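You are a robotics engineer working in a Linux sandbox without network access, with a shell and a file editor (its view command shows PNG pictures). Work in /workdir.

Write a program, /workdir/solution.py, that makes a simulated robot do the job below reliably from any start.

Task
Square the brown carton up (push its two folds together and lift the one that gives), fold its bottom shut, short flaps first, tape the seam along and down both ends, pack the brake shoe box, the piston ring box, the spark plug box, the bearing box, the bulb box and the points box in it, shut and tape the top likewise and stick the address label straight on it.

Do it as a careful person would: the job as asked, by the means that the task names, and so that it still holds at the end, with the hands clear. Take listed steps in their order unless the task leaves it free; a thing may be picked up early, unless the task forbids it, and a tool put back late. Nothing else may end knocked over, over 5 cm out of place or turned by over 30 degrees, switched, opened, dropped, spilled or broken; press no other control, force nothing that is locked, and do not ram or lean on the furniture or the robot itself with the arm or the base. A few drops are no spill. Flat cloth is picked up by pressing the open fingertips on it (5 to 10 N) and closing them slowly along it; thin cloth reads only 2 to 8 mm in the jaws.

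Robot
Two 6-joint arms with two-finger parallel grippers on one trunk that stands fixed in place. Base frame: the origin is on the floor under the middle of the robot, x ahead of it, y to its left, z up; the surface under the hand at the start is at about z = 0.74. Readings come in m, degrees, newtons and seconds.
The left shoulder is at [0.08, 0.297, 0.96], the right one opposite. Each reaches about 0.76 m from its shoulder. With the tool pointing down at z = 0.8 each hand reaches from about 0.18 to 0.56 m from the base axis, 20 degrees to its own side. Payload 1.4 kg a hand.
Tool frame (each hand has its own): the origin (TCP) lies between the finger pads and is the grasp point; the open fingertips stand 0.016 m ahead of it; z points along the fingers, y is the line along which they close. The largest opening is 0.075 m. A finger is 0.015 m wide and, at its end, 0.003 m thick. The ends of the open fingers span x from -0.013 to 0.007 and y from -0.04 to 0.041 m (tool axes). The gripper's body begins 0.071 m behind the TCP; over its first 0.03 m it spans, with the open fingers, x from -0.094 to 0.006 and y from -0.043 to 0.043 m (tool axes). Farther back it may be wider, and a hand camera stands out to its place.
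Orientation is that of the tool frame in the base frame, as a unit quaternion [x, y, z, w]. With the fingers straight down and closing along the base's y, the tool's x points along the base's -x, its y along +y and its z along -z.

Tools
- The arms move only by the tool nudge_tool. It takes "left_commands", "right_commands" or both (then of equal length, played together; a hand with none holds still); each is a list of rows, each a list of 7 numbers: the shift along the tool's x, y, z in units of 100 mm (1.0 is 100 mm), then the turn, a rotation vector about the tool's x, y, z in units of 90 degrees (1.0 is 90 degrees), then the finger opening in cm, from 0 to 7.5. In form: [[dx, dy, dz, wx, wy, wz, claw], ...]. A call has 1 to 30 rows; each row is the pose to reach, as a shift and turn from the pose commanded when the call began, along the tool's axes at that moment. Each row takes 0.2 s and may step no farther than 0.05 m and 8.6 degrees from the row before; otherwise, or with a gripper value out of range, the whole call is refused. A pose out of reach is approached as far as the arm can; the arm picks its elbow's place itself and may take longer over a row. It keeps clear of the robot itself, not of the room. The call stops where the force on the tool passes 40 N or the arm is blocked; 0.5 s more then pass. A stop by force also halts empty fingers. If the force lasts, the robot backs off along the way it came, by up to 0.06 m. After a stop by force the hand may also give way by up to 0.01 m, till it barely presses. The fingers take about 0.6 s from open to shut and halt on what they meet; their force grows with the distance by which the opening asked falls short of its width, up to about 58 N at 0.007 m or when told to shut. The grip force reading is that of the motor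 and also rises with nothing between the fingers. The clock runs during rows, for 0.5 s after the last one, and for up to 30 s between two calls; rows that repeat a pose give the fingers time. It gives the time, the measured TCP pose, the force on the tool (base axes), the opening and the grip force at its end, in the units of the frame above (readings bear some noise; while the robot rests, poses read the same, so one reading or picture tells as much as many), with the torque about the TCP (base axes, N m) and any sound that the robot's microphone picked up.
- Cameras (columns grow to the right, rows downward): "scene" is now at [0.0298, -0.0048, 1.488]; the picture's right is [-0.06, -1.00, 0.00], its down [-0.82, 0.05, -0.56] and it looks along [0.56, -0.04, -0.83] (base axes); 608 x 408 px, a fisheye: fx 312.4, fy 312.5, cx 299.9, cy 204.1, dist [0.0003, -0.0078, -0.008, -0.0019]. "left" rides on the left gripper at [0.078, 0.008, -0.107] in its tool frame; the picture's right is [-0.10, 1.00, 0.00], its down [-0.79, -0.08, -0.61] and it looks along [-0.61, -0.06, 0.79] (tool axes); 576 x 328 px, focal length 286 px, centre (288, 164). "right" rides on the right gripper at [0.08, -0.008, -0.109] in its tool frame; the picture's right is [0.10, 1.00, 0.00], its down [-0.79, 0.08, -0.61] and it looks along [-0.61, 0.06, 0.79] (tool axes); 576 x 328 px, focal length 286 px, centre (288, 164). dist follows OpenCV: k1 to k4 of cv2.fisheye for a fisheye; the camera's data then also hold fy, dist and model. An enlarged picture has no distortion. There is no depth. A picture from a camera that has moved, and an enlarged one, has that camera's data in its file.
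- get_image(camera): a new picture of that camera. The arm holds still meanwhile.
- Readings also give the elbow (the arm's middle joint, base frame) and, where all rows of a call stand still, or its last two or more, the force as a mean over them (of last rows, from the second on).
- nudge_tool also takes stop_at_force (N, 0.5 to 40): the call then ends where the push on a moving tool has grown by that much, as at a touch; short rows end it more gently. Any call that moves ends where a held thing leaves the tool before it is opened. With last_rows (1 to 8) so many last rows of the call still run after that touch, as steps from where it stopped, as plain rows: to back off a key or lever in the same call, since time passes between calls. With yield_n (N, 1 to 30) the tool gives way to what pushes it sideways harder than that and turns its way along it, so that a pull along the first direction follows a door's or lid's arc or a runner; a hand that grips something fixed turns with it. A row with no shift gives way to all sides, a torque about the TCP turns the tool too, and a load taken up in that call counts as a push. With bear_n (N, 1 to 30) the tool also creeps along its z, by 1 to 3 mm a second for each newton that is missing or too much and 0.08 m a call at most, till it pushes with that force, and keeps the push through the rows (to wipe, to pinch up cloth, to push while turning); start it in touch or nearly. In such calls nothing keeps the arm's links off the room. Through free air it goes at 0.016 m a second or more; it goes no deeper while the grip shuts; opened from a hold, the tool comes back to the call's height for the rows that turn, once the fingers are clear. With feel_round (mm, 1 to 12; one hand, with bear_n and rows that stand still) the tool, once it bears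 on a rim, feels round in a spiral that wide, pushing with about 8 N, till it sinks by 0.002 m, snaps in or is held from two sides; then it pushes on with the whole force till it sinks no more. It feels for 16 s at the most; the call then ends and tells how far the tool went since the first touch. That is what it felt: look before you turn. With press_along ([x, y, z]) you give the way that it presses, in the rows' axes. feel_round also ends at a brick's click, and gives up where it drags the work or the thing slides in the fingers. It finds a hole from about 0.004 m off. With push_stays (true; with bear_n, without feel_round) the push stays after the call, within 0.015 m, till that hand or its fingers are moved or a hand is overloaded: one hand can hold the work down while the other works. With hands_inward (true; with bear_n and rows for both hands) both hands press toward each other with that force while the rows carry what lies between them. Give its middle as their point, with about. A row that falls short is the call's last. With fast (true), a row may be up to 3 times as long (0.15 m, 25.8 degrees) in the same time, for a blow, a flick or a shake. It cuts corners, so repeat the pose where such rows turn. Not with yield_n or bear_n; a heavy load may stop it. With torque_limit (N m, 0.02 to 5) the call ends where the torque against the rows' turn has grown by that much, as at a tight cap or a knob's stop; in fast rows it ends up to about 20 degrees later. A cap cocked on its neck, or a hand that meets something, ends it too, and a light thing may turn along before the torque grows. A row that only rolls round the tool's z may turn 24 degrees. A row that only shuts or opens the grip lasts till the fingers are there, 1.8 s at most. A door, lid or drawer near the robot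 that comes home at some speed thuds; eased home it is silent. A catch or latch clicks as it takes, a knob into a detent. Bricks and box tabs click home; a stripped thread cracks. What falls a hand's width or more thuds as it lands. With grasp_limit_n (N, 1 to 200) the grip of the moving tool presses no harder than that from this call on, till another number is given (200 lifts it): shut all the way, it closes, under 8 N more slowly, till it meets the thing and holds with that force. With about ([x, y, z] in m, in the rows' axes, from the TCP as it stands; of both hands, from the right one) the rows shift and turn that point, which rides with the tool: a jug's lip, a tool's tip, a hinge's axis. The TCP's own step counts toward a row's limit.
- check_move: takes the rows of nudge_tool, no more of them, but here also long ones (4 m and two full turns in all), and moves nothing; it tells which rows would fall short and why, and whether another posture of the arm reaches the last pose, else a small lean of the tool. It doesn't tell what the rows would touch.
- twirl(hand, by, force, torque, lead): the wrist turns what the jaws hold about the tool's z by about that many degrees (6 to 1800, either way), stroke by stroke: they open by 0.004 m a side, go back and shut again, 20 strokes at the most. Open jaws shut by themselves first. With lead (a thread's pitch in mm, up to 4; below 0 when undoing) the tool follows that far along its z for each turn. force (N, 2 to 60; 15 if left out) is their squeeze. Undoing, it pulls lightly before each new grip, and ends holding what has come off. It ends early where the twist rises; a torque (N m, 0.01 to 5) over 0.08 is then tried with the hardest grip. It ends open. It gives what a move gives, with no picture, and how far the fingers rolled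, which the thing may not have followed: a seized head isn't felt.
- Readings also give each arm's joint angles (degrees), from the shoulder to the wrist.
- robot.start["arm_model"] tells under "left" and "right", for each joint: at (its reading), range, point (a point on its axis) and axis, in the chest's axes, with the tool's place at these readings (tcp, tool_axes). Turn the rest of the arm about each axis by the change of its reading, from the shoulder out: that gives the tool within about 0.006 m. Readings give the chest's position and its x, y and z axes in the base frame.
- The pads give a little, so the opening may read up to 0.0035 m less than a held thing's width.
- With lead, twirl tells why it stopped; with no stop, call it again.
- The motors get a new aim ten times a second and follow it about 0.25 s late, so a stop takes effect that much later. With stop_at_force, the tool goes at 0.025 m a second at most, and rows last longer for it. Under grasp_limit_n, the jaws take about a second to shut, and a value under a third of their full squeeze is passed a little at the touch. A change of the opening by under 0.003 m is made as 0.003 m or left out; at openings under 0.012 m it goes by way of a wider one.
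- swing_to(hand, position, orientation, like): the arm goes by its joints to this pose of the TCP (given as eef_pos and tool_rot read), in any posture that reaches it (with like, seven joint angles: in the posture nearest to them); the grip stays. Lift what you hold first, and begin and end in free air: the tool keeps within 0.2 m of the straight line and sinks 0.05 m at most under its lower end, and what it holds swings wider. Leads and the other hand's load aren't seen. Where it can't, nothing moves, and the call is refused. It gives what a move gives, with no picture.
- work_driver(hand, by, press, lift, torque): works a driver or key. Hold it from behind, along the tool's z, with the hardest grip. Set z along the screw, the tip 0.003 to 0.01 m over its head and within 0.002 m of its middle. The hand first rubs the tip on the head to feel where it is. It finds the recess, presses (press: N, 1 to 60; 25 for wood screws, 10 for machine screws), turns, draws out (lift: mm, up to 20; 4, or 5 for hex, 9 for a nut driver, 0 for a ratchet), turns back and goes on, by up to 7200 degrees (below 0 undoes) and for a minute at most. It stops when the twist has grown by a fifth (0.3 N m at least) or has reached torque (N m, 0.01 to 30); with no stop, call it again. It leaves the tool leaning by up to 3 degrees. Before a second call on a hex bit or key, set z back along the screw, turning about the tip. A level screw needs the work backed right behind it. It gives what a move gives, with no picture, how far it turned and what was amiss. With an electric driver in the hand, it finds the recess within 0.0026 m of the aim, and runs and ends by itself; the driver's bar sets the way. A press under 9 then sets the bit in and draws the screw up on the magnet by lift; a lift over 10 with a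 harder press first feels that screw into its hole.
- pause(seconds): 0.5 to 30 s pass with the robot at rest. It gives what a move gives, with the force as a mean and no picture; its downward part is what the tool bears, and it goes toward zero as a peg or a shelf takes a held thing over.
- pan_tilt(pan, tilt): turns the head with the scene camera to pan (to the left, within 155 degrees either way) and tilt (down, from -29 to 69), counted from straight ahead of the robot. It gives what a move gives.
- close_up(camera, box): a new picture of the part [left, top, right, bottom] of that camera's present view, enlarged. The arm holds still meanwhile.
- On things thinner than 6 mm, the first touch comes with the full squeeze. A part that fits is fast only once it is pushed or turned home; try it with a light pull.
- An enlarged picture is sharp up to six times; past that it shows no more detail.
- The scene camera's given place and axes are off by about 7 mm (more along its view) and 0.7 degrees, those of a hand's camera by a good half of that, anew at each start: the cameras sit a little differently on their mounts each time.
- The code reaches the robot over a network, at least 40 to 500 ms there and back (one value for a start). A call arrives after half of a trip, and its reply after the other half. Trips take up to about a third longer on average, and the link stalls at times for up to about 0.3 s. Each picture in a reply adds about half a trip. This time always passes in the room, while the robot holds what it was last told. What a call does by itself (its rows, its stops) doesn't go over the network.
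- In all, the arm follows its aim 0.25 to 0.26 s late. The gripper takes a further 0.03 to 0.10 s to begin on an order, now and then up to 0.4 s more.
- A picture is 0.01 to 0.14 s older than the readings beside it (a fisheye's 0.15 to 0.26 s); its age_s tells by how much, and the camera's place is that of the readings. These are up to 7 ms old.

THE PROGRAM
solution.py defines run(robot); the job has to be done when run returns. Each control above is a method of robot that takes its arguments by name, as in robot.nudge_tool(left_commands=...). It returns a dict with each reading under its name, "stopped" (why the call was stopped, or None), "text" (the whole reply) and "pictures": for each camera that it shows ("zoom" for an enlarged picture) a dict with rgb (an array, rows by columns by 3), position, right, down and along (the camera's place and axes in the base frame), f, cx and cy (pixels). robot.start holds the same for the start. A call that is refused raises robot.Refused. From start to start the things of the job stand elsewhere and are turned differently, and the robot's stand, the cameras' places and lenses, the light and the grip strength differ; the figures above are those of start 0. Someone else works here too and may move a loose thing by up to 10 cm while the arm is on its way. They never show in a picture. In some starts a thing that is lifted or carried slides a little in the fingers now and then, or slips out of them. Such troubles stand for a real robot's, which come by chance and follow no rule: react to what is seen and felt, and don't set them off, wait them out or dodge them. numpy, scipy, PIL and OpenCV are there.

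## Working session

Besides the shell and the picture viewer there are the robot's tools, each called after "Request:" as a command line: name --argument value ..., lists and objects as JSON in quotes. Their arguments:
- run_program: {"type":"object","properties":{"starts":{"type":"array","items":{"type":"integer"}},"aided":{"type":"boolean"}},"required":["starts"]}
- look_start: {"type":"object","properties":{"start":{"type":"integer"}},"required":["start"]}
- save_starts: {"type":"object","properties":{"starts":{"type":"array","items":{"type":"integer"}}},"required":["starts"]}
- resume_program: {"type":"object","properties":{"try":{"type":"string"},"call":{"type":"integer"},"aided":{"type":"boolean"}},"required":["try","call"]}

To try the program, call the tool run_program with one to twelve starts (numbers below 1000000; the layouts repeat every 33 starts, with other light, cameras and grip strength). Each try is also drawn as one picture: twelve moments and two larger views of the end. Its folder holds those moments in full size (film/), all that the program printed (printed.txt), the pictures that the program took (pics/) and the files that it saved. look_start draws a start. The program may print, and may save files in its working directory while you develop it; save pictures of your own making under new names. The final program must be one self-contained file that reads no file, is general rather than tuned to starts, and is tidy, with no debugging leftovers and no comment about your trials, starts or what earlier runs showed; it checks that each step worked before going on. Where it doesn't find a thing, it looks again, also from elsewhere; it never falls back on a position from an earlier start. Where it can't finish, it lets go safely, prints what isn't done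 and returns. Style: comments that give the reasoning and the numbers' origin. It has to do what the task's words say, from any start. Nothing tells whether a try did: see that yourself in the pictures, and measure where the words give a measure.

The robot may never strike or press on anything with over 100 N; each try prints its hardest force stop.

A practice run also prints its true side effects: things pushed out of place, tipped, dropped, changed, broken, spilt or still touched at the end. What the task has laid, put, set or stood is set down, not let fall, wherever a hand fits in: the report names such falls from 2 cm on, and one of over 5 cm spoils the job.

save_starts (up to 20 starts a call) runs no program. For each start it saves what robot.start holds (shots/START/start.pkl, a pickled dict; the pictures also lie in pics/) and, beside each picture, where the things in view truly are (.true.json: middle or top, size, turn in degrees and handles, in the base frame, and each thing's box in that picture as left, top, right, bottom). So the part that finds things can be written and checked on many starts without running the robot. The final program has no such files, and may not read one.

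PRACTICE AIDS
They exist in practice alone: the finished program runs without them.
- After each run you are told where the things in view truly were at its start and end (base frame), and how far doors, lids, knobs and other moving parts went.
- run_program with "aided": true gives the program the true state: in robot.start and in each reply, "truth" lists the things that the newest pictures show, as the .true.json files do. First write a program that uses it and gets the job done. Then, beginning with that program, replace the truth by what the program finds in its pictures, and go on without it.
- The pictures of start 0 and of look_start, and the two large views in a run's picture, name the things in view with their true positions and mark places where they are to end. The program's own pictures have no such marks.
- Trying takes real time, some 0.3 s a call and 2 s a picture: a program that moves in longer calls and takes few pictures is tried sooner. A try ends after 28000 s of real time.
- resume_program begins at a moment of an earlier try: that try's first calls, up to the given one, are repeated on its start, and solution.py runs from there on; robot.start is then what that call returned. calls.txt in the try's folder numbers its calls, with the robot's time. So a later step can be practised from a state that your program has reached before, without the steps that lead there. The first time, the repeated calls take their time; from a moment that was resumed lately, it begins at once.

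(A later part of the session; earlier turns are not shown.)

Request:
run_program --starts '[35,37,38,40,43,45]' --aided true

```text
start 35: the program ran to its end; ended at 2455 s after 1176 calls; force stops 0; side effects: none; picture: runs/093_start35/film.png
truly, at the start (base frame, m): brown carton middle [0.47, -0.02, 0.742], turned -87.0 degrees; brake shoe box middle [0.732, 0.26, 0.758], turned 60.0 degrees; brown carton inside top [0.425, -0.022, 0.818], turned -87.0 degrees; piston ring box middle [0.749, 0.058, 0.749], turned 79.0 degrees; spark plug box middle [0.492, 0.28, 0.753], turned 49.0 degrees; bearing box middle [0.592, 0.182, 0.751], turned -28.0 degrees; bulb box middle [0.473, 0.189, 0.759], turned 166.0 degrees; points box middle [0.681, 0.402, 0.752], turned -51.0 degrees; address label middle [0.767, -0.427, 0.815], turned -77.0 degrees; brown carton back bottom flap middle [0.387, -0.174, 0.751], turned to 0.0 degrees (shut 90.0, open 0.0); brown carton front bottom flap middle [0.381, -0.024, 0.742], turned to 0.0 degrees (shut 90.0, open 0.0); brown carton left bottom flap middle [0.383, 0.011, 0.748], turned to 0.0 degrees (shut 90.0, open 0.0); brown carton back wall middle [0.476, -0.17, 0.751], turned to 178.0 degrees (shut 90.0, open 0.0); brown carton left wall middle [0.468, 0.015, 0.748], turned to 2.0 degrees (shut 90.0, open 0.0); brown carton back top flap middle [0.565, -0.166, 0.751], turned to 0.0 degrees (shut 90.0, open 0.0); brown carton front top flap middle [0.558, -0.016, 0.742], turned to 0.0 degrees (shut 90.0, open 0.0)
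truly, at the end (base frame, m): brown carton middle [0.506, 0.088, 0.792], turned -27.0 degrees; brake shoe box middle [0.496, 0.004, 0.764], turned 58.0 degrees; brown carton inside top [0.472, 0.02, 0.748], turned -27.0 degrees; piston ring box middle [0.463, 0.002, 0.814], turned 156.0 degrees; spark plug box middle [0.536, -0.031, 0.76], turned 48.0 degrees; bearing box middle [0.461, -0.003, 0.794], turned 153.0 degrees; bulb box middle [0.439, 0.013, 0.765], turned -120.0 degrees; address label middle [0.767, -0.427, 0.815], turned -77.0 degrees; red tape gun middle [0.396, -0.31, 0.769], turned -59.0 degrees; brown carton back top flap middle [0.453, -0.015, 0.843], turned to 90.2 degrees (shut 90.0, open 0.0); brown carton right top flap middle [0.537, -0.013, 0.839], turned to 90.0 degrees (shut 90.0, open 0.0); steel plate middle [0.493, 0.59, 0.753], turned -80.0 degrees; brown carton back wall middle [0.436, -0.049, 0.792], turned to 89.8 degrees (shut 90.0, open 0.0); plate rest middle [0.568, 0.59, 0.746], turned -90.0 degrees; brown carton right wall middle [0.571, -0.031, 0.792], turned to 90.2 degrees (shut 90.0, open 0.0)
truly, parts that move: brown carton back bottom flap turns from 90 (shut) to 0 (open) degrees: 0 at the start, -1.8 to 90.4 on the way, 90 at the end; brown carton front bottom flap turns from 90 (shut) to 0 (open) degrees: 0 at the start, -1.1 to 90.4 on the way, 90 at the end; brown carton left bottom flap turns from 90 (shut) to 0 (open) degrees: 0 at the start, -1.4 to 159.3 on the way, 89.7 at the end; brown carton back wall turns from 90 (shut) to 0 (open) degrees: 178 at the start, 45 to 178 on the way, 89.8 at the end; brown carton left wall turns from 90 (shut) to 0 (open) degrees: 2 at the start, 2 to 135 on the way, 90.2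 at the end; brown carton back top flap turns from 90 (shut) to 0 (open) degrees: 0 at the start, 0 to 90.3 on the way, 90.2 at the end; brown carton front top flap turns from 90 (shut) to 0 (open) degrees: 0 at the start, -0.7 to 90.3 on the way, 90.3 at the end; brown carton left top flap turns from 90 (shut) to 0 (open) degrees: 0 at the start, 0 to 152.3 on the way, 90.1 at the end
the tape has not been laid in one piece; trying again
the tape has not been laid in one piece; trying again
the carton has moved; trying again
stopped in row 7 (left hand): the held thing left the tool; the commanded pose is now the measured one; trying again
a long flap has not given way; trying again
stopped in row 7 (right hand): the held thing left the tool; the commanded pose is now the measured one; trying again
the tape has not been laid in one piece; trying again
the tape has not been laid in one piece; trying again
Stopped: the tape has not been laid in one piece. Not done: taping the top, sticking on the label, putting the tape gun back
calls 1176 t 2454.8 real 2572

start 37: the program ran to its end; ended at 903 s after 441 calls; force stops 0; side effects: none; picture: runs/093_start37/film.png
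truly, at the start (base frame, m): brake shoe box middle [0.725, 0.493, 0.758], turned 98.0 degrees; brown carton inside top [0.483, 0.155, 0.818], turned -90.0 degrees; piston ring box middle [0.717, 0.002, 0.749], turned 22.0 degrees; spark plug box middle [0.578, 0.334, 0.753], turned 83.0 degrees; bearing box middle [0.688, 0.346, 0.751], turned -96.0 degrees; bulb box middle [0.42, 0.503, 0.759], turned -20.0 degrees; points box middle [0.414, 0.425, 0.752], turned 125.0 degrees; address label middle [0.643, -0.325, 0.815], turned -90.0 degrees; brown carton left bottom flap middle [0.443, 0.19, 0.748], turned to 0.0 degrees (shut 90.0, open 0.0); brown carton back bottom flap middle [0.439, 0.005, 0.751], turned to 0.0 degrees (shut 90.0, open 0.0); brown carton front bottom flap middle [0.439, 0.155, 0.742], turned to 0.0 degrees (shut 90.0, open 0.0); brown carton right bottom flap middle [0.443, -0.03, 0.744], turned to -0.0 degrees (shut 90.0, open 0.0); brown carton left wall middle [0.528, 0.19, 0.748], turned to 2.0 degrees (shut 90.0, open 0.0); brown carton back wall middle [0.528, 0.005, 0.751], turned to 178.0 degrees (shut 90.0, open 0.0); brown carton left top flap middle [0.613, 0.19, 0.748], turned to 0.0 degrees (shut 90.0, open 0.0); brown carton front top flap middle [0.617, 0.155, 0.742], turned to 0.0 degrees (shut 90.0, open 0.0)
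truly, at the end (base frame, m): brown carton middle [0.417, -0.031, 0.866], turned -24.0 degrees; brake shoe box middle [0.725, 0.493, 0.758], turned 98.0 degrees; brown carton inside top [0.447, 0.039, 0.911], turned -24.0 degrees; spark plug box middle [0.524, 0.478, 0.753], turned 12.0 degrees; bearing box middle [0.688, 0.346, 0.751], turned -96.0 degrees; bulb box middle [0.42, 0.503, 0.759], turned -20.0 degrees; points box middle [0.414, 0.425, 0.752], turned 125.0 degrees; address label middle [0.643, -0.325, 0.815], turned -90.0 degrees; brown carton front bottom flap middle [0.409, -0.048, 0.95], turned to -28.4 degrees (shut 90.0, open 0.0); brown carton right bottom flap middle [0.557, -0.01, 0.951], turned to 1.4 degrees (shut 90.0, open 0.0); brown carton back bottom flap middle [0.496, 0.102, 0.955], turned to -1.4 degrees (shut 90.0, open 0.0); red tape gun middle [0.562, -0.198, 0.769], turned 5.0 degrees; brown carton right wall middle [0.558, -0.01, 0.866], turned to 82.6 degrees (shut 90.0, open 0.0); label feeder middle [0.669, -0.325, 0.777], turned -90.0 degrees; brown carton back wall middle [0.495, 0.101, 0.866], turned to 97.4 degrees (shut 90.0, open 0.0); brown carton left bottom flap middle [0.385, 0.061, 0.921], turned to 76.9 degrees (shut 90.0, open 0.0)
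truly, parts that move: brown carton left bottom flap turns from 90 (shut) to 0 (open) degrees: 0 at the start, 0 to 136.2 on the way, 76.9 at the end; brown carton back bottom flap turns from 90 (shut) to 0 (open) degrees: 0 at the start, -2.7 to 1.5 on the way, -1.4 at the end; brown carton front bottom flap turns from 90 (shut) to 0 (open) degrees: 0 at the start, -52.2 to 0.6 on the way, -28.4 at the end; brown carton right bottom flap turns from 90 (shut) to 0 (open) degrees: -0 at the start, -1.1 to 6.8 on the way, 1.4 at the end; brown carton left wall turns from 90 (shut) to 0 (open) degrees: 2 at the start, 2 to 135 on the way, 82.6 at the end; brown carton back wall turns from 90 (shut) to 0 (open) degrees: 178 at the start, 45 to 178 on the way, 97.4 at the end; brown carton left top flap turns from 90 (shut) to 0 (open) degrees: 0 at the start, 0 to 1.4 on the way, 1.1 at the end; brown carton front top flap turns from 90 (shut) to 0 (open) degrees: 0 at the start, -16.3 to 0.4 on the way, -7.8 at the end
the carton has moved; trying again
a short flap has not stayed down; trying again
the carton does not go to its place; trying again
a short flap has not stayed down; trying again
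the carton is not to be seen; trying again
the carton is not to be seen; trying again
the carton is not to be seen; trying again
Stopped: the carton is not to be seen. Not done: folding the long bottom flaps, taping the bottom, laying the carton down, standing it upright, packing the boxes, folding the short top flaps, folding the long top flaps, taping the top, sticking on the label, putting the tape gun back
calls 441 t 903.3 real 827

start 38: the program ran to its end; ended at 918 s after 435 calls; force stops 0; side effects: none; picture: runs/093_start38/film.png
truly, at the start (base frame, m): brake shoe box middle [0.629, 0.398, 0.758], turned 78.0 degrees; brown carton inside top [0.438, 0.046, 0.818], turned -111.0 degrees; piston ring box middle [0.698, 0.112, 0.749], turned 132.0 degrees; spark plug box middle [0.458, 0.372, 0.753], turned 19.0 degrees; bearing box middle [0.36, 0.402, 0.751], turned -19.0 degrees; bulb box middle [0.34, 0.277, 0.759], turned -109.0 degrees; points box middle [0.635, 0.245, 0.752], turned 132.0 degrees; address label middle [0.598, -0.497, 0.815], turned -92.0 degrees; brown carton back bottom flap middle [0.343, -0.079, 0.751], turned to 0.0 degrees (shut 90.0, open 0.0); brown carton front bottom flap middle [0.397, 0.061, 0.742], turned to 0.0 degrees (shut 90.0, open 0.0); brown carton back wall middle [0.426, -0.11, 0.751], turned to 178.0 degrees (shut 90.0, open 0.0); brown carton left bottom flap middle [0.413, 0.093, 0.748], turned to 0.0 degrees (shut 90.0, open 0.0); brown carton left wall middle [0.492, 0.062, 0.748], turned to 2.0 degrees (shut 90.0, open 0.0); brown carton back top flap middle [0.509, -0.142, 0.751], turned to 0.0 degrees (shut 90.0, open 0.0); brown carton front top flap middle [0.562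, -0.002, 0.742], turned to 0.0 degrees (shut 90.0, open 0.0); brown carton left top flap middle [0.571, 0.032, 0.748], turned to 0.0 degrees (shut 90.0, open 0.0)
truly, at the end (base frame, m): brown carton middle [0.386, -0.038, 0.866], turned -25.0 degrees; brake shoe box middle [0.629, 0.398, 0.758], turned 78.0 degrees; brown carton inside top [0.418, 0.032, 0.911], turned -25.0 degrees; piston ring box middle [0.35, 0.316, 0.749], turned -107.0 degrees; spark plug box middle [0.458, 0.372, 0.753], turned 19.0 degrees; bearing box middle [0.36, 0.402, 0.751], turned -19.0 degrees; bulb box middle [0.439, 0.449, 0.759], turned -152.0 degrees; points box middle [0.635, 0.245, 0.752], turned 132.0 degrees; address label middle [0.598, -0.497, 0.815], turned -92.0 degrees; brown carton front bottom flap middle [0.398, -0.01, 0.94], turned to 53.3 degrees (shut 90.0, open 0.0); brown carton right bottom flap middle [0.488, 0.001, 0.914], turned to 88.9 degrees (shut 90.0, open 0.0); red tape gun middle [0.404, -0.263, 0.769], turned -57.0 degrees; brown carton back bottom flap middle [0.442, 0.072, 0.941], turned to 52.2 degrees (shut 90.0, open 0.0); brown carton back wall middle [0.455, 0.099, 0.866], turned to 92.0 degrees (shut 90.0, open 0.0); steel plate middle [0.443, 0.59, 0.753], turned -80.0 degrees; brown carton left bottom flap middle [0.353, 0.061, 0.911], turned to 93.2 degrees (shut 90.0, open 0.0)
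truly, parts that move: brown carton back bottom flap turns from 90 (shut) to 0 (open) degrees: 0 at the start, -1.5 to 90.3 on the way, 52.2 at the end; brown carton front bottom flap turns from 90 (shut) to 0 (open) degrees: 0 at the start, -0.5 to 90.4 on the way, 53.3 at the end; brown carton back wall turns from 90 (shut) to 0 (open) degrees: 178 at the start, 45 to 178 on the way, 92 at the end; brown carton left bottom flap turns from 90 (shut) to 0 (open) degrees: 0 at the start, 0 to 157.5 on the way, 93.2 at the end; brown carton left wall turns from 90 (shut) to 0 (open) degrees: 2 at the start, 2 to 135 on the way, 88 at the end; brown carton back top flap turns from 90 (shut) to 0 (open) degrees: 0 at the start, 0 to 1.4 on the way, 1.1 at the end; brown carton front top flap turns from 90 (shut) to 0 (open) degrees: 0 at the start, -0.4 to 1.1 on the way, 0.2 at the end; brown carton left top flap turns from 90 (shut) to 0 (open) degrees: 0 at the start, 0 to 0 on the way, 0 at the end
the tape does not take on the wall; trying again
stopped in row 5 (right hand): the held thing left the tool; the commanded pose is now the measured one; trying again
the tape does not take on the wall; trying again
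Stopped: the tape does not take on the wall. Not done: taping the bottom, laying the carton down, standing it upright, packing the boxes, folding the short top flaps, folding the long top flaps, taping the top, sticking on the label, putting the tape gun back
calls 435 t 917.9 real 871

start 40: the program ran to its end; ended at 730 s after 395 calls; force stops 1, the hardest at 40 N; side effects: none; picture: runs/093_start40/film.png
truly, at the start (base frame, m): brown carton middle [0.491, -0.001, 0.742], turned -92.0 degrees; brake shoe box middle [0.67, 0.36, 0.758], turned 144.0 degrees; brown carton inside top [0.446, 0.0, 0.818], turned -92.0 degrees; piston ring box middle [0.435, 0.284, 0.749], turned 30.0 degrees; spark plug box middle [0.415, 0.168, 0.753], turned -40.0 degrees; bearing box middle [0.543, 0.404, 0.751], turned 94.0 degrees; bulb box middle [0.456, 0.389, 0.759], turned -78.0 degrees; points box middle [0.672, 0.2, 0.752], turned -51.0 degrees; address label middle [0.652, -0.493, 0.815], turned -95.0 degrees; brown carton left bottom flap middle [0.407, 0.037, 0.748], turned to 0.0 degrees (shut 90.0, open 0.0); brown carton back bottom flap middle [0.398, -0.148, 0.751], turned to 0.0 degrees (shut 90.0, open 0.0); brown carton front bottom flap middle [0.402, 0.002, 0.742], turned to 0.0 degrees (shut 90.0, open 0.0); brown carton left wall middle [0.492, 0.034, 0.748], turned to 2.0 degrees (shut 90.0, open 0.0); brown carton back wall middle [0.486, -0.151, 0.751], turned to 178.0 degrees (shut 90.0, open 0.0); brown carton left top flap middle [0.576, 0.032, 0.748], turned to 0.0 degrees (shut 90.0, open 0.0); brown carton front top flap middle [0.579, -0.003, 0.742], turned to 0.0 degrees (shut 90.0, open 0.0)
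truly, at the end (base frame, m): brown carton middle [0.409, -0.026, 0.866], turned -32.0 degrees; brake shoe box middle [0.67, 0.36, 0.758], turned 144.0 degrees; piston ring box middle [0.398, 0.361, 0.749], turned 14.0 degrees; spark plug box middle [0.401, 0.467, 0.753], turned 29.0 degrees; bearing box middle [0.543, 0.404, 0.751], turned 94.0 degrees; bulb box middle [0.456, 0.389, 0.759], turned -78.0 degrees; points box middle [0.387, 0.542, 0.752], turned 29.0 degrees; address label middle [0.652, -0.493, 0.815], turned -95.0 degrees; brown carton front bottom flap middle [0.425, 0.0, 0.94], turned to 53.3 degrees (shut 90.0, open 0.0); brown carton right bottom flap middle [0.516, -0.001, 0.913], turned to 90.5 degrees (shut 90.0, open 0.0); brown carton back bottom flap middle [0.48, 0.075, 0.94], turned to 53.3 degrees (shut 90.0, open 0.0); brown carton right wall middle [0.547, -0.022, 0.866], turned to 87.5 degrees (shut 90.0, open 0.0); brown carton left bottom flap middle [0.39, 0.076, 0.911], turned to 93.7 degrees (shut 90.0, open 0.0); brown carton back wall middle [0.497, 0.101, 0.866], turned to 92.5 degrees (shut 90.0, open 0.0); brown carton left wall middle [0.359, 0.098, 0.866], turned to 87.5 degrees (shut 90.0, open 0.0); steel plate middle [0.493, 0.59, 0.753], turned -80.0 degrees
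truly, parts that move: brown carton left bottom flap turns from 90 (shut) to 0 (open) degrees: 0 at the start, 0 to 158.9 on the way, 93.7 at the end; brown carton back bottom flap turns from 90 (shut) to 0 (open) degrees: 0 at the start, -1.9 to 90.3 on the way, 53.3 at the end; brown carton front bottom flap turns from 90 (shut) to 0 (open) degrees: 0 at the start, -0.3 to 90.4 on the way, 53.3 at the end; brown carton left wall turns from 90 (shut) to 0 (open) degrees: 2 at the start, 2 to 135 on the way, 87.5 at the end; brown carton back wall turns from 90 (shut) to 0 (open) degrees: 178 at the start, 45 to 178 on the way, 92.5 at the end; brown carton left top flap turns from 90 (shut) to 0 (open) degrees: 0 at the start, 0 to 0 on the way, -0 at the end; brown carton front top flap turns from 90 (shut) to 0 (open) degrees: 0 at the start, -0.4 to 1.1 on the way, 0.1 at the end; brown carton back top flap turns from 90 (shut) to 0 (open) degrees: 0 at the start, 0 to 1.3 on the way, 1 at the end
the spark plug box is not in the hand; trying again
the tape does not take on the wall; trying again
stopped in row 8 (right hand): the held thing left the tool; the commanded pose is now the measured one; trying again
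stopped in row 22 (right hand): the force on the tool passed its limit at 40 N (the readings are from after the stop); the commanded pose is now the measured one; trying again
Stopped: the hand does not get down to the tape gun. Not done: taping the bottom, laying the carton down, standing it upright, packing the boxes, folding the short top flaps, folding the long top flaps, taping the top, sticking on the label, putting the tape gun back
calls 395 t 729.6 real 671

start 43: the program ran to its end; ended at 578 s after 278 calls; force stops 0; side effects: none; picture: runs/093_start43/film.png
truly, at the start (base frame, m): brown carton middle [0.464, 0.086, 0.742], turned -99.0 degrees; brake shoe box middle [0.387, 0.326, 0.758], turned -57.0 degrees; brown carton inside top [0.42, 0.093, 0.818], turned -99.0 degrees; piston ring box middle [0.558, 0.271, 0.749], turned 4.0 degrees; spark plug box middle [0.695, 0.276, 0.753], turned -90.0 degrees; bearing box middle [0.673, 0.413, 0.751], turned 94.0 degrees; bulb box middle [0.442, 0.528, 0.759], turned 35.0 degrees; points box middle [0.514, 0.413, 0.752], turned -67.0 degrees; address label middle [0.692, -0.375, 0.815], turned -90.0 degrees; brown carton back bottom flap middle [0.354, -0.048, 0.751], turned to 0.0 degrees (shut 90.0, open 0.0); brown carton left bottom flap middle [0.386, 0.134, 0.748], turned to 0.0 degrees (shut 90.0, open 0.0); brown carton back wall middle [0.442, -0.062, 0.751], turned to 178.0 degrees (shut 90.0, open 0.0); brown carton left wall middle [0.47, 0.121, 0.748], turned to 2.0 degrees (shut 90.0, open 0.0); brown carton front bottom flap middle [0.377, 0.1, 0.742], turned to 0.0 degrees (shut 90.0, open 0.0); brown carton back top flap middle [0.529, -0.075, 0.751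], turned to 0.0 degrees (shut 90.0, open 0.0); brown carton left top flap middle [0.554, 0.108, 0.748], turned to 0.0 degrees (shut 90.0, open 0.0)
truly, at the end (base frame, m): brown carton middle [0.352, 0.084, 0.866], turned -73.0 degrees; brake shoe box middle [0.397, 0.403, 0.758], turned 31.0 degrees; brown carton inside top [0.425, 0.107, 0.911], turned -73.0 degrees; piston ring box middle [0.369, 0.46, 0.749], turned -148.0 degrees; spark plug box middle [0.695, 0.276, 0.753], turned -90.0 degrees; bearing box middle [0.673, 0.413, 0.751], turned 94.0 degrees; bulb box middle [0.442, 0.528, 0.759], turned 35.0 degrees; points box middle [0.506, 0.433, 0.752], turned 18.0 degrees; address label middle [0.692, -0.375, 0.815], turned -90.0 degrees; brown carton back bottom flap middle [0.504, 0.109, 0.955], turned to -1.4 degrees (shut 90.0, open 0.0); brown carton back wall middle [0.503, 0.109, 0.866], turned to 98.4 degrees (shut 90.0, open 0.0); brown carton front bottom flap middle [0.341, 0.08, 0.953], turned to -17.6 degrees (shut 90.0, open 0.0); brown carton front top flap middle [0.346, 0.082, 0.777], turned to -8.4 degrees (shut 90.0, open 0.0); brown carton left bottom flap middle [0.398, 0.177, 0.94], turned to 44.2 degrees (shut 90.0, open 0.0); brown carton back top flap middle [0.498, 0.107, 0.778], turned to 8.1 degrees (shut 90.0, open 0.0); brown carton left wall middle [0.394, 0.203, 0.866], turned to 81.6 degrees (shut 90.0, open 0.0)
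truly, parts that move: brown carton back bottom flap turns from 90 (shut) to 0 (open) degrees: 0 at the start, -5.3 to 1.7 on the way, -1.4 at the end; brown carton left bottom flap turns from 90 (shut) to 0 (open) degrees: 0 at the start, 0 to 78 on the way, 44.2 at the end; brown carton back wall turns from 90 (shut) to 0 (open) degrees: 178 at the start, 45 to 178 on the way, 98.4 at the end; brown carton left wall turns from 90 (shut) to 0 (open) degrees: 2 at the start, 2 to 135 on the way, 81.6 at the end; brown carton front bottom flap turns from 90 (shut) to 0 (open) degrees: 0 at the start, -34.6 to 0.3 on the way, -17.6 at the end; brown carton back top flap turns from 90 (shut) to 0 (open) degrees: 0 at the start, 0 to 8.1 on the way, 8.1 at the end; brown carton left top flap turns from 90 (shut) to 0 (open) degrees: 0 at the start, -0.4 to 0 on the way, -0.4 at the end; brown carton front top flap turns from 90 (shut) to 0 (open) degrees: 0 at the start, -16.2 to 0 on the way, -8.4 at the end
a short flap has not stayed down; trying again
a pose was out of reach; trying again
a pose was out of reach; trying again
a pose was out of reach; trying again
Stopped: a pose was out of reach. Not done: folding the long bottom flaps, taping the bottom, laying the carton down, standing it upright, packing the boxes, folding the short top flaps, folding the long top flaps, taping the top, sticking on the label, putting the tape gun back
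calls 278 t 577.5 real 492

start 45: the program ran to its end; ended at 1180 s after 504 calls; force stops 0; side effects: none; picture: runs/093_start45/film.png
truly, at the start (base frame, m): brake shoe box middle [0.701, 0.342, 0.758], turned -92.0 degrees; brown carton inside top [0.457, 0.102, 0.818], turned -110.0 degrees; piston ring box middle [0.329, 0.297, 0.749], turned 8.0 degrees; spark plug box middle [0.437, 0.347, 0.753], turned -145.0 degrees; bearing box middle [0.548, 0.272, 0.751], turned -22.0 degrees; bulb box middle [0.441, 0.262, 0.759], turned -177.0 degrees; points box middle [0.664, 0.02, 0.752], turned -126.0 degrees; address label middle [0.586, -0.444, 0.815], turned -97.0 degrees; brown carton back bottom flap middle [0.365, -0.024, 0.751], turned to 0.0 degrees (shut 90.0, open 0.0); brown carton left bottom flap middle [0.431, 0.149, 0.748], turned to 0.0 degrees (shut 90.0, open 0.0); brown carton back wall middle [0.448, -0.054, 0.751], turned to 178.0 degrees (shut 90.0, open 0.0); brown carton front bottom flap middle [0.416, 0.117, 0.742], turned to 0.0 degrees (shut 90.0, open 0.0); brown carton left wall middle [0.511, 0.12, 0.748], turned to 2.0 degrees (shut 90.0, open 0.0); brown carton back top flap middle [0.532, -0.085, 0.751], turned to 0.0 degrees (shut 90.0, open 0.0); brown carton left top flap middle [0.591, 0.09, 0.748], turned to 0.0 degrees (shut 90.0, open 0.0); red tape gun middle [0.499, -0.273, 0.769], turned 6.0 degrees
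truly, at the end (base frame, m): brown carton middle [0.37, -0.023, 0.866], turned -28.0 degrees; brake shoe box middle [0.701, 0.342, 0.758], turned -92.0 degrees; brown carton inside top [0.407, 0.045, 0.911], turned -28.0 degrees; piston ring box middle [0.423, 0.426, 0.749], turned 102.0 degrees; spark plug box middle [0.369, 0.348, 0.753], turned 179.0 degrees; bearing box middle [0.503, 0.424, 0.751], turned 13.0 degrees; bulb box middle [0.366, 0.501, 0.759], turned -151.0 degrees; points box middle [0.5, 0.492, 0.752], turned 14.0 degrees; address label middle [0.586, -0.444, 0.815], turned -97.0 degrees; brown carton front bottom flap middle [0.385, 0.004, 0.94], turned to 53.3 degrees (shut 90.0, open 0.0); brown carton back bottom flap middle [0.431, 0.084, 0.94], turned to 53.3 degrees (shut 90.0, open 0.0); brown carton right bottom flap middle [0.473, 0.01, 0.913], turned to 91.0 degrees (shut 90.0, open 0.0); red tape gun middle [0.357, -0.316, 0.769], turned -49.0 degrees; brown carton back wall middle [0.446, 0.111, 0.866], turned to 91.4 degrees (shut 90.0, open 0.0); label feeder middle [0.612, -0.448, 0.777], turned -97.0 degrees; brown carton left bottom flap middle [0.343, 0.078, 0.911], turned to 92.7 degrees (shut 90.0, open 0.0)
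truly, parts that move: brown carton back bottom flap turns from 90 (shut) to 0 (open) degrees: 0 at the start, -2.2 to 90.4 on the way, 53.3 at the end; brown carton left bottom flap turns from 90 (shut) to 0 (open) degrees: 0 at the start, 0 to 156.3 on the way, 92.7 at the end; brown carton back wall turns from 90 (shut) to 0 (open) degrees: 178 at the start, 45 to 178 on the way, 91.4 at the end; brown carton front bottom flap turns from 90 (shut) to 0 (open) degrees: 0 at the start, -0.8 to 90.4 on the way, 53.3 at the end; brown carton left wall turns from 90 (shut) to 0 (open) degrees: 2 at the start, 2 to 135 on the way, 88.5 at the end; brown carton back top flap turns from 90 (shut) to 0 (open) degrees: 0 at the start, 0 to 1.5 on the way, 1.1 at the end; brown carton left top flap turns from 90 (shut) to 0 (open) degrees: 0 at the start, 0 to 0.1 on the way, 0.1 at the end; brown carton front top flap turns from 90 (shut) to 0 (open) degrees: 0 at the start, -0.5 to 1.1 on the way, 0.6 at the end
the tape does not take on the wall; trying again
the tape does not take on the wall; trying again
the tape does not take on the wall; trying again
Stopped: the tape does not take on the wall. Not done: taping the bottom, laying the carton down, standing it upright, packing the boxes, folding the short top flaps, folding the long top flaps, taping the top, sticking on the label, putting the tape gun back
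calls 504 t 1179.6 real 1103
```

```bash
cd /workdir; for r in 35 38 40 45; do grep "held gun\|heard\|PRINT" runs/093_start$r/log.txt | grep -v "Stopped" | sed 's/  */ /g; s/\[ /[/g; s/\. / /g; s/; try.*//' | cut -d' ' -f2- | cut -c1-70 | tr '\n' ';' | cut -c1-1500; echo; echo; done; n=$(grep -m1 "> lay_tape" runs/093_start45/log.txt | awk '{print $1}'); T=1 dev/l 093_start45 $n $((n+24)) | sed 's/0\.\([0-9]\)/.\1/g'
```

```text
666.1 held gun True [4 -0 -11.] [6 -5 -7.] 0 1;688.6 ! heard: rip;700.4 ! heard: snap, rip;702.4 ! heard: rip;704.3 ! heard: rip;718.8 ! heard: rip;721.0 ! heard: rip;725.3 ! heard: rip;727.5 ! heard: rip;734.8 ! heard: rip;737.2 ! heard: rip;739.5 ! heard: rip;742.7 ! heard: rip;750.8 ! heard: snap;760.9 PRINT the tape has not been laid in one piece;824.7 held gun True [3 -0 -11.] [8 -5 -7.] 1 1;842.6 ! heard: rip;851.1 ! heard: snap, rip;852.8 ! heard: rip;855.0 ! heard: rip;857.2 ! heard: rip;859.3 ! heard: rip;873.8 ! heard: rip;875.9 ! heard: rip;878.2 ! heard: rip;880.4 ! heard: rip;884.5 ! heard: rip;886.3 ! heard: snap;888.7 ! heard: rip;891.0 ! heard: rip;902.7 ! heard: snap;912.8 PRINT the tape has not been laid in one piece;1003.3 held gun True [3 -0 -13.] [6 -7 -9.] 1 0;1021.2 ! heard: rip;1028.8 ! heard: rip;1032.7 ! heard: rip, rip;1035.0 ! heard: rip;1037.1 ! heard: rip;1051.7 ! heard: rip;1053.8 ! heard: rip;1056.0 ! heard: rip;1058.2 ! heard: rip;1060.4 ! heard: rip;1066.5 ! heard: rip;1068.9 ! heard: rip;1080.8 ! heard: snap;1501.3 PRINT the carton has moved;1567.5 PRINT stopped in row 7 (left hand): the held thing left the too;1825.5 PRINT a long flap has not given way;1960.3 PRINT stopped in row 7 (right hand): the held thing left the to;2006.2 held gun True [3 -0 -13.] [8 -4 -8.] -0 1;2024.2 ! heard: rip;2032.8 ! heard: snap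, rip;2034.6 ! heard: rip;2036.5 ! heard: rip;2038.5 ! heard: rip;2040.5 ! heard: rip;2055.1 ! heard: rip;2057.2 ! heard: rip;2061.7 


625.7 held gun True [-3 0 2.] [1 1 3.] 2 1;656.2 PRINT the tape does not take on the wall;719.6 PRINT stopped in row 5 (right hand): the held thing left the too;753.4 held gun True [-1 -0 -0.] [-2 1 2.] 2 -1;781.4 PRINT the tape does not take on the wall;852.2 held gun True [-6 0 3.] [-1 4 5.] 1 1;


74 107.1 PRINT the spark plug box is not in the hand;572.1 held gun True [-10 0 9.] [-5 14 18.] 4 2;597.0 PRINT the tape does not take on the wall;612.5 ! stopped in row 8 (right hand): the held thing left the tool; t;612.5 PRINT stopped in row 8 (right hand): the held thing left the too;634.6 PRINT stopped in row 22 (right hand): the force on the tool pass;


733.7 held gun True [11 0 7.] [2 -0 5.] 1 -0;764.4 PRINT the tape does not take on the wall;843.8 held gun True [12 0 4.] [3 0 4.] 1 0;874.2 PRINT the tape does not take on the wall;987.4 held gun True [14 -0 5.] [7 -0 4.] 0 1;1023.2 PRINT the tape does not take on the wall;1105.4 held gun True [13 -0 6.] [6 -0 4.] 0 1;


319 723.9 r [.399 -.459 .839] e[-4 -3 -5] r1 o22.0 | T[.417 .028 .866] y69 t90
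319 723.9 > lay_tape
320 723.9 carton Carton [.421 .028 67.75 -2.438 47.5 88.75 52.5 73.75] T[.417 .028 .866] y69 t90
323 733.7 held gun True [11. 0. 7.] [2. -0. 5.] 1 -0
325 738.8 carton Carton [.42 .026 68.75 -2.438 46.25 88.75 52.5 73.75] T[.417 .028 .866] y69 t90
326 743.4 l [.358 .053 .922] e[-7 2 2] r1 F10 o74.4 | T[.417 .028 .866] y69 t90
327 745.5 l [.356 .05 .919] e[-9 0 -1] r2 F13 o36.0 | T[.417 .028 .866] y69 t90
328 747.9 r [.557 -.029 .87] e[-4 0 -7] r1 o22.0 | T[.417 .028 .866] y69 t90
329 749.5 r [.553 -.028 .864] e[2 -3 -3] r1 o22.0 | T[.417 .028 .866] y69 t90
330 75.8 r [.547 -.024 .866] e[2 -1 -1] r1 o22.0 | T[.417 .028 .866] y69 t90
331 752.8 r [.534 -.018 .867] e[-4 1 0] r2 F3 o22.0 | T[.417 .028 .866] y69 t90
332 754.9 r [.555 -.023 .877] e[4 2 10] r1 o22.0 | T[.417 .028 .866] y69 t90
333 756.3 r [.542 -.026 .857] e[-2 -3 -10] r1 o22.0 | T[.417 .028 .866] y69 t90
334 758.2 r [.531 -.02 .865] e[-6 0 -2] r2 F4 o22.0 | T[.417 .028 .866] y69 t90
335 76.4 r [.553 -.021 .88] e[2 4 13] r1 o22.0 | T[.417 .028 .866] y69 t90
336 762.0 r [.543 -.024 .859] e[-2 -1 -8] r1 o22.0 | T[.417 .028 .866] y69 t90
337 764.4 r [.531 -.017 .866] e[-6 3 -1] r2 F5 o22.0 | T[.417 .028 .866] y69 t90
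337 764.4 PRINT the tape does not take on the wall; trying again
338 766.8 l [.36 .047 .928] e[3 -4 9] r2 o35.6 r [.536 -.019 .867] e[5 -2 1] r1 o22.0 | T[.418 .027 .866] y69 t90
339 768.5 l [.347 .054 .952] e[3 -2 -2] r1 o35.2 | T[.417 .027 .866] y69 t90
340 77.3 r [.53 -.036 .877] e[4 -1 -15] r1 o22.0 | T[.417 .027 .866] y69 t90
341 772.1 r [.523 -.053 .907] e[4 1 -12] r1 o22.0 | T[.417 .027 .866] y69 t90
342 773.9 r [.514 -.068 .954] e[0 3 8] r1 o22.0 | T[.417 .027 .866] y69 t90
```

```bash
cd /workdir; cat dev/tp.py; python dev/tp.py 093_start35 | cut -c1-620; echo;  python dev/tp.py 084_start56 | cut -c1-300; python dev/tp.py 086_start38 | cut -c1-200
```

```text
"""tp.py RUN [k ...]: roller track (along, above, across in mm) in each lay_tape"""
import sys,re,glob,numpy as np
d=sorted(glob.glob('/workdir/runs/'+sys.argv[1]+'*'))[0]; ks=[int(x) for x in sys.argv[2:]]
k=-1;on=False;out=[]
for l in open(d+'/log.txt'):
    if '=====' in l: step=int(l.split()[3])
    if '> lay_tape' in l: k+=1;on=True;c=None;out.append([]);top=0.74+.101+(.076 if step==6 else .002);snd='';go=0
    elif on and ('PRINT' in l or '=====' in l): on=False
    if not on: continue
    m=re.search(r'carton Carton \[([^\]]*)\]',l)
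    if m and c is None:
        v=[float(x) for x in m[1].split()];c=np.array([v[0],v[1],top]);a=np.radians(v[2]);R=np.array([[np.cos(a),-np.sin(a),0],[np.sin(a),np.cos(a),0],[0,0,1]]); out[-1].append('n%s step%d y%.0f sk%.0f'%(l.split()[0],step,v[2],v[3]))
    if 'held gun' in l: out[-1].append('held'+re.sub(r'array|\'|[a-z(),.]| +(?= )','',l.split('held gun')[1].strip()))
    if 'heard' in l: snd=''.join(w[0].upper() for w in l.split('heard:')[1].replace(',',' ').split())
    m=re.search(r'ROLLER (\S+) m(\S+) .* f \[([^\]]*)\]',l)
    if m and go and out[-1][-1]!='L':
        f=np.array([float(x) for x in m[3].replace(',',' ').split()])@R
        out[-1][-1]+='(%s m%s f%.0f,%.0f)'%(m[1],m[2],f[1],f[2])
    m=re.search(r' ([lr]) \[([^\]]*)\] e\[([^\]]*)\] r(\d+)( F\d+)?',l)
    if m and c is not None:
        p=(np.array([float(x) for x in m[2].split()])-c)@R*1e3; e=np.array([float(x) for x in m[3].split()])@R
        if m[1]=='l': go=1; out[-1].append('L') if out[-1][-1]!='L' else 0
        elif go: out[-1].append('%.0f,%.0f%s%s'%(p[1],p[2],('x%.0f'%p[0]) if abs(p[0])>4 else '',snd)); snd=''
for i,o in enumerate(out):
    if not ks or i in ks: print(i,' '.join(o))
0 n320 step6 y60 sk-2 heldT [ 4 -0 -11] [ 6 -5 -7] 0 1 L -151,-48 -143,-53 -133,-51 -127,-49 -145,-39 -132,-58 -125,-51R -125,-17 -125,-5 -125,-5 -125,-5 -124,-3 -120,2 -102,5 -103,4 -93,4SR -63,5R -30,6R -2,6 L 16,8R 31,9 45,10R 66,11R 78,12x-4 89,13 93,14 107,9 114,-6R 108,-3x4R 108,-16x8R 109,-32x5 109,-47R 114,-58 126,-67x-9 150,-55 172,-47 193,-38 214,-30S 232,-24 L 213,68x5
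1 n399 step6 y60 sk-2 heldT [ 3 -0 -11] [ 8 -5 -7] 1 1 L -152,-47 -145,-51 -144,-49 -140,-49R -142,-15 -143,-9 -142,-7 -142,-7 -138,-1 -123,5x-5 -118,5SR -108,5R -74,6R -37,6R -2,7R L 16,8R 33,9R 47,10R 63,11R 78,12x-6 102,-15x-10R 102,-37x-7S 95,-30x6R 94,-46x11R 95,-59x8 96,-75x4 99,-73x-4 115,-61x-5 139,-51 158,-44 179,-37 200,-29S 220,-24 L 212,67x5
2 n480 step6 y62 sk-2 heldT [ 3 -0 -13] [ 6 -7 -9] 1 0 L -150,-46 -145,-51 -145,-50 -141,-48R -142,-14 -142,-9 -142,-9 -136,-2 -124,1 -119,2R -110,1 -72,2RR -38,3R -2,4R L 16,5R 32,6R 46,7R 61,9R 81,10x-4R 103,-17x-15 102,-38x-10 92,-31x7R 92,-45x12R 91,-61x6 92,-78 95,-74 114,-61x-4 135,-52 157,-44 178,-36 197,-30S 217,-24 L 213,68 -219,-112x-401 -218,-121x-402 -218,-123x-402 -219,-145x-400 -217,-146x-400 -218,-146x-399 -60,-104x-291
3 n959 step12 y58 sk-0 heldT [ 3 -0 -13] [ 8 -4 -8] -0 1 L -154,-30 -141,-54 -130,-61 -126,-51R -126,-29 -127,-19 -127,-12 -125,-5 -119,0 -100,7 -101,4SR -94,4R -65,5R -32,5R -1,6R L 20,7R 34,8R 47,9 66,10x-5R 78,11R 88,13R 93,13 106,10 116,-3 115,-3x8 115,-7x5 111,-9R 110,-22R 110,-34 111,-48R 115,-57SR 131,-63x-5 151,-56x-7 173,-46 193,-37 216,-30S 236,-24 L 214,60
4 n1034 step12 y58 sk0 heldT [ 2 -0 -13] [ 7 -5 -9] -0 1 L -152,-29 -147,-54 -147,-57 -144,-51R -144,-17 -145,-13 -145,-9 -144,-7 -141,-4 -136,0 -121,4 -120,2SR -113,3R -76,3R -38,4R -1,5R L 19,6R 34,8R 46,9 66,10R 76,11x-5R 101,-14x-13 102,-37x-8 93,-32x5R 92,-48x10R 92,-58x8SR 93,-74x4R 97,-67 112,-60x-8 136,-52 158,-44 177,-36 198,-30S 218,-24 L 213,60x6
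5 n1114 step12 y63 sk-1 heldT [ 11 -0 -13] [ 7 -4 -7] -1 -2 L -151,-29 -146,-58 -146,-55 -143,-53R -144,-15 -145,-11 -145,-11 -144,-8 -136,0 -135,3 -134,4 -133,4 -133,4 -139,-1x-6R -137,1 -75,7x5R -28,7R 3,8R L 20,9R 32,10 48,11R 64,12R 79,13x-4R 105,-17x-17 103,-40x-10 96,-36x7R 97,-48x12SR 96,-64x8R 97,-77x5 101,-67 116,-59x-7 140,-52 159,-43 180,-37S 201,-29 219,-24 L 215,59

0 n349 step6 y62 sk-3 heldT   [-12 6 -5]   [ 4 1 -8]   [ 9 0 -8] L -146,-56 -129,-54 -121,-53R -121,-24x-5R -123,-13 -118,-1 -118,0 -114,5 -88,7 -77,6R -77,5 -76,5 -40,5R -1,5R L 16,5R 32,4R 46,4R 64,4x-5R 75,4R 89,4R 95,5 99,5 102,5 119,-10 122,-13x8 121,-20 112,-20R 111,-24 111,-38R 112,-54R 117,-
1 n674 step12 y67 sk2 heldT   [-18 2 -8]   [ 1 -1 -12]   [ 10 0 -11] L -148,-55 -131,-54 -115,-51R -116,-20R -117,-14 -116,-8 -109,2 -81,6 -72,4R -71,3 -71,3 -42,3R -3,3R L 15,1R 30,1R 46,0R 64,-1R 76,-1 90,-1R 96,0 98,0 105,0R 118,-11 121,-18x8 119,-21x5 115,-23R 114,-32R 114,-47 115,-60R 120,-65 1
0 n331 step6 y62 sk-2 heldT   [-18 5 10]   [-3 6 1]   [9 3 2] L -143,-59 -131,-54 -102,-54 -102,-20R -102,-13 -102,-9 -102,-5 -102,0 -102,6 -98,13 -98,14 -96,17 -73,23 -66,19R -66,18 -67,17 -46,17R -5
1 n417 step6 y62 sk-2 heldT   [-18 11 8]   [ 0 7 -2]   [13 3 -1] L -145,-55 -131,-54 -112,-55 -112,-23R -114,-13 -113,-9 -113,-3 -114,0R -111,5 -109,11R -106,14 -78,20 -72,17R -72,15 -72,15 -42,14R -4
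2 n512 step6 y62 sk-2 heldT   [-13 8 8]   [-0 6 0]   [10 4 2] L -144,-51 -130,-50 -111,-51 -110,-22R -111,-13 -112,-6 -112,-4 -112,1 -108,9 -108,10 -106,13 -81,19 -73,17SR -73,16 -73,16 -44,15R -5,15R
3 n610 step6 y67 sk-2 heldT   [-14 3 8]   [-1 4 -0]   [10 4 2] L -147,-56 -130,-54 -120,-53 -120,-24R -121,-13 -121,-8 -121,-3 -121,2 -118,9 -116,11 -115,13 -101,19R -86,18R -86,17 -77,17 -40,16R -2,1
4 n988 step12 y70 sk2 heldT   [-15 2 5]   [ 0 4 -3]   [10 5 -1] L -147,-59x-5 -130,-55 -105,-54R -105,-14SR -106,-12 -106,-9 -106,-5 -107,-1 -100,10 -100,11 -76,16 -69,15R -70,13 -70,13 -45,13R -4,12R
5 n1072 step12 y70 sk3 heldT   [-19 8 2]   [-1 7 -5]   [12 6 -3] L -142,-57 -130,-54 -105,-52R -106,-14SRR -107,-11 -106,-9 -106,-5 -105,1 -100,8 -77,14 -71,13R -73,11 -72,11 -45,10R -6,10R L 18,8R 31
6 n1158 step12 y70 sk4 heldT   [-17 8 6]   [-0 6 -5]   [11 5 -3] L -148,-60x-5 -131,-57 -117,-52R -117,-21SR -119,-14 -118,-9 -118,-4 -118,0 -109,14 -82,16 -74,14SR -74,13 -74,13 -41,12R -3,11R L 15,9
7 n1249 step12 y70 sk3 heldT   [-18 6 6]   [-3 7 -4]   [ 8 6 -1] L -142,-60 -128,-56 -114,-55R -115,-19SR -115,-13 -115,-8 -115,-4 -114,3 -109,8 -109,10 -84,16 -77,14R -78,13 -77,13 -42,12R -4,11R L 1
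```

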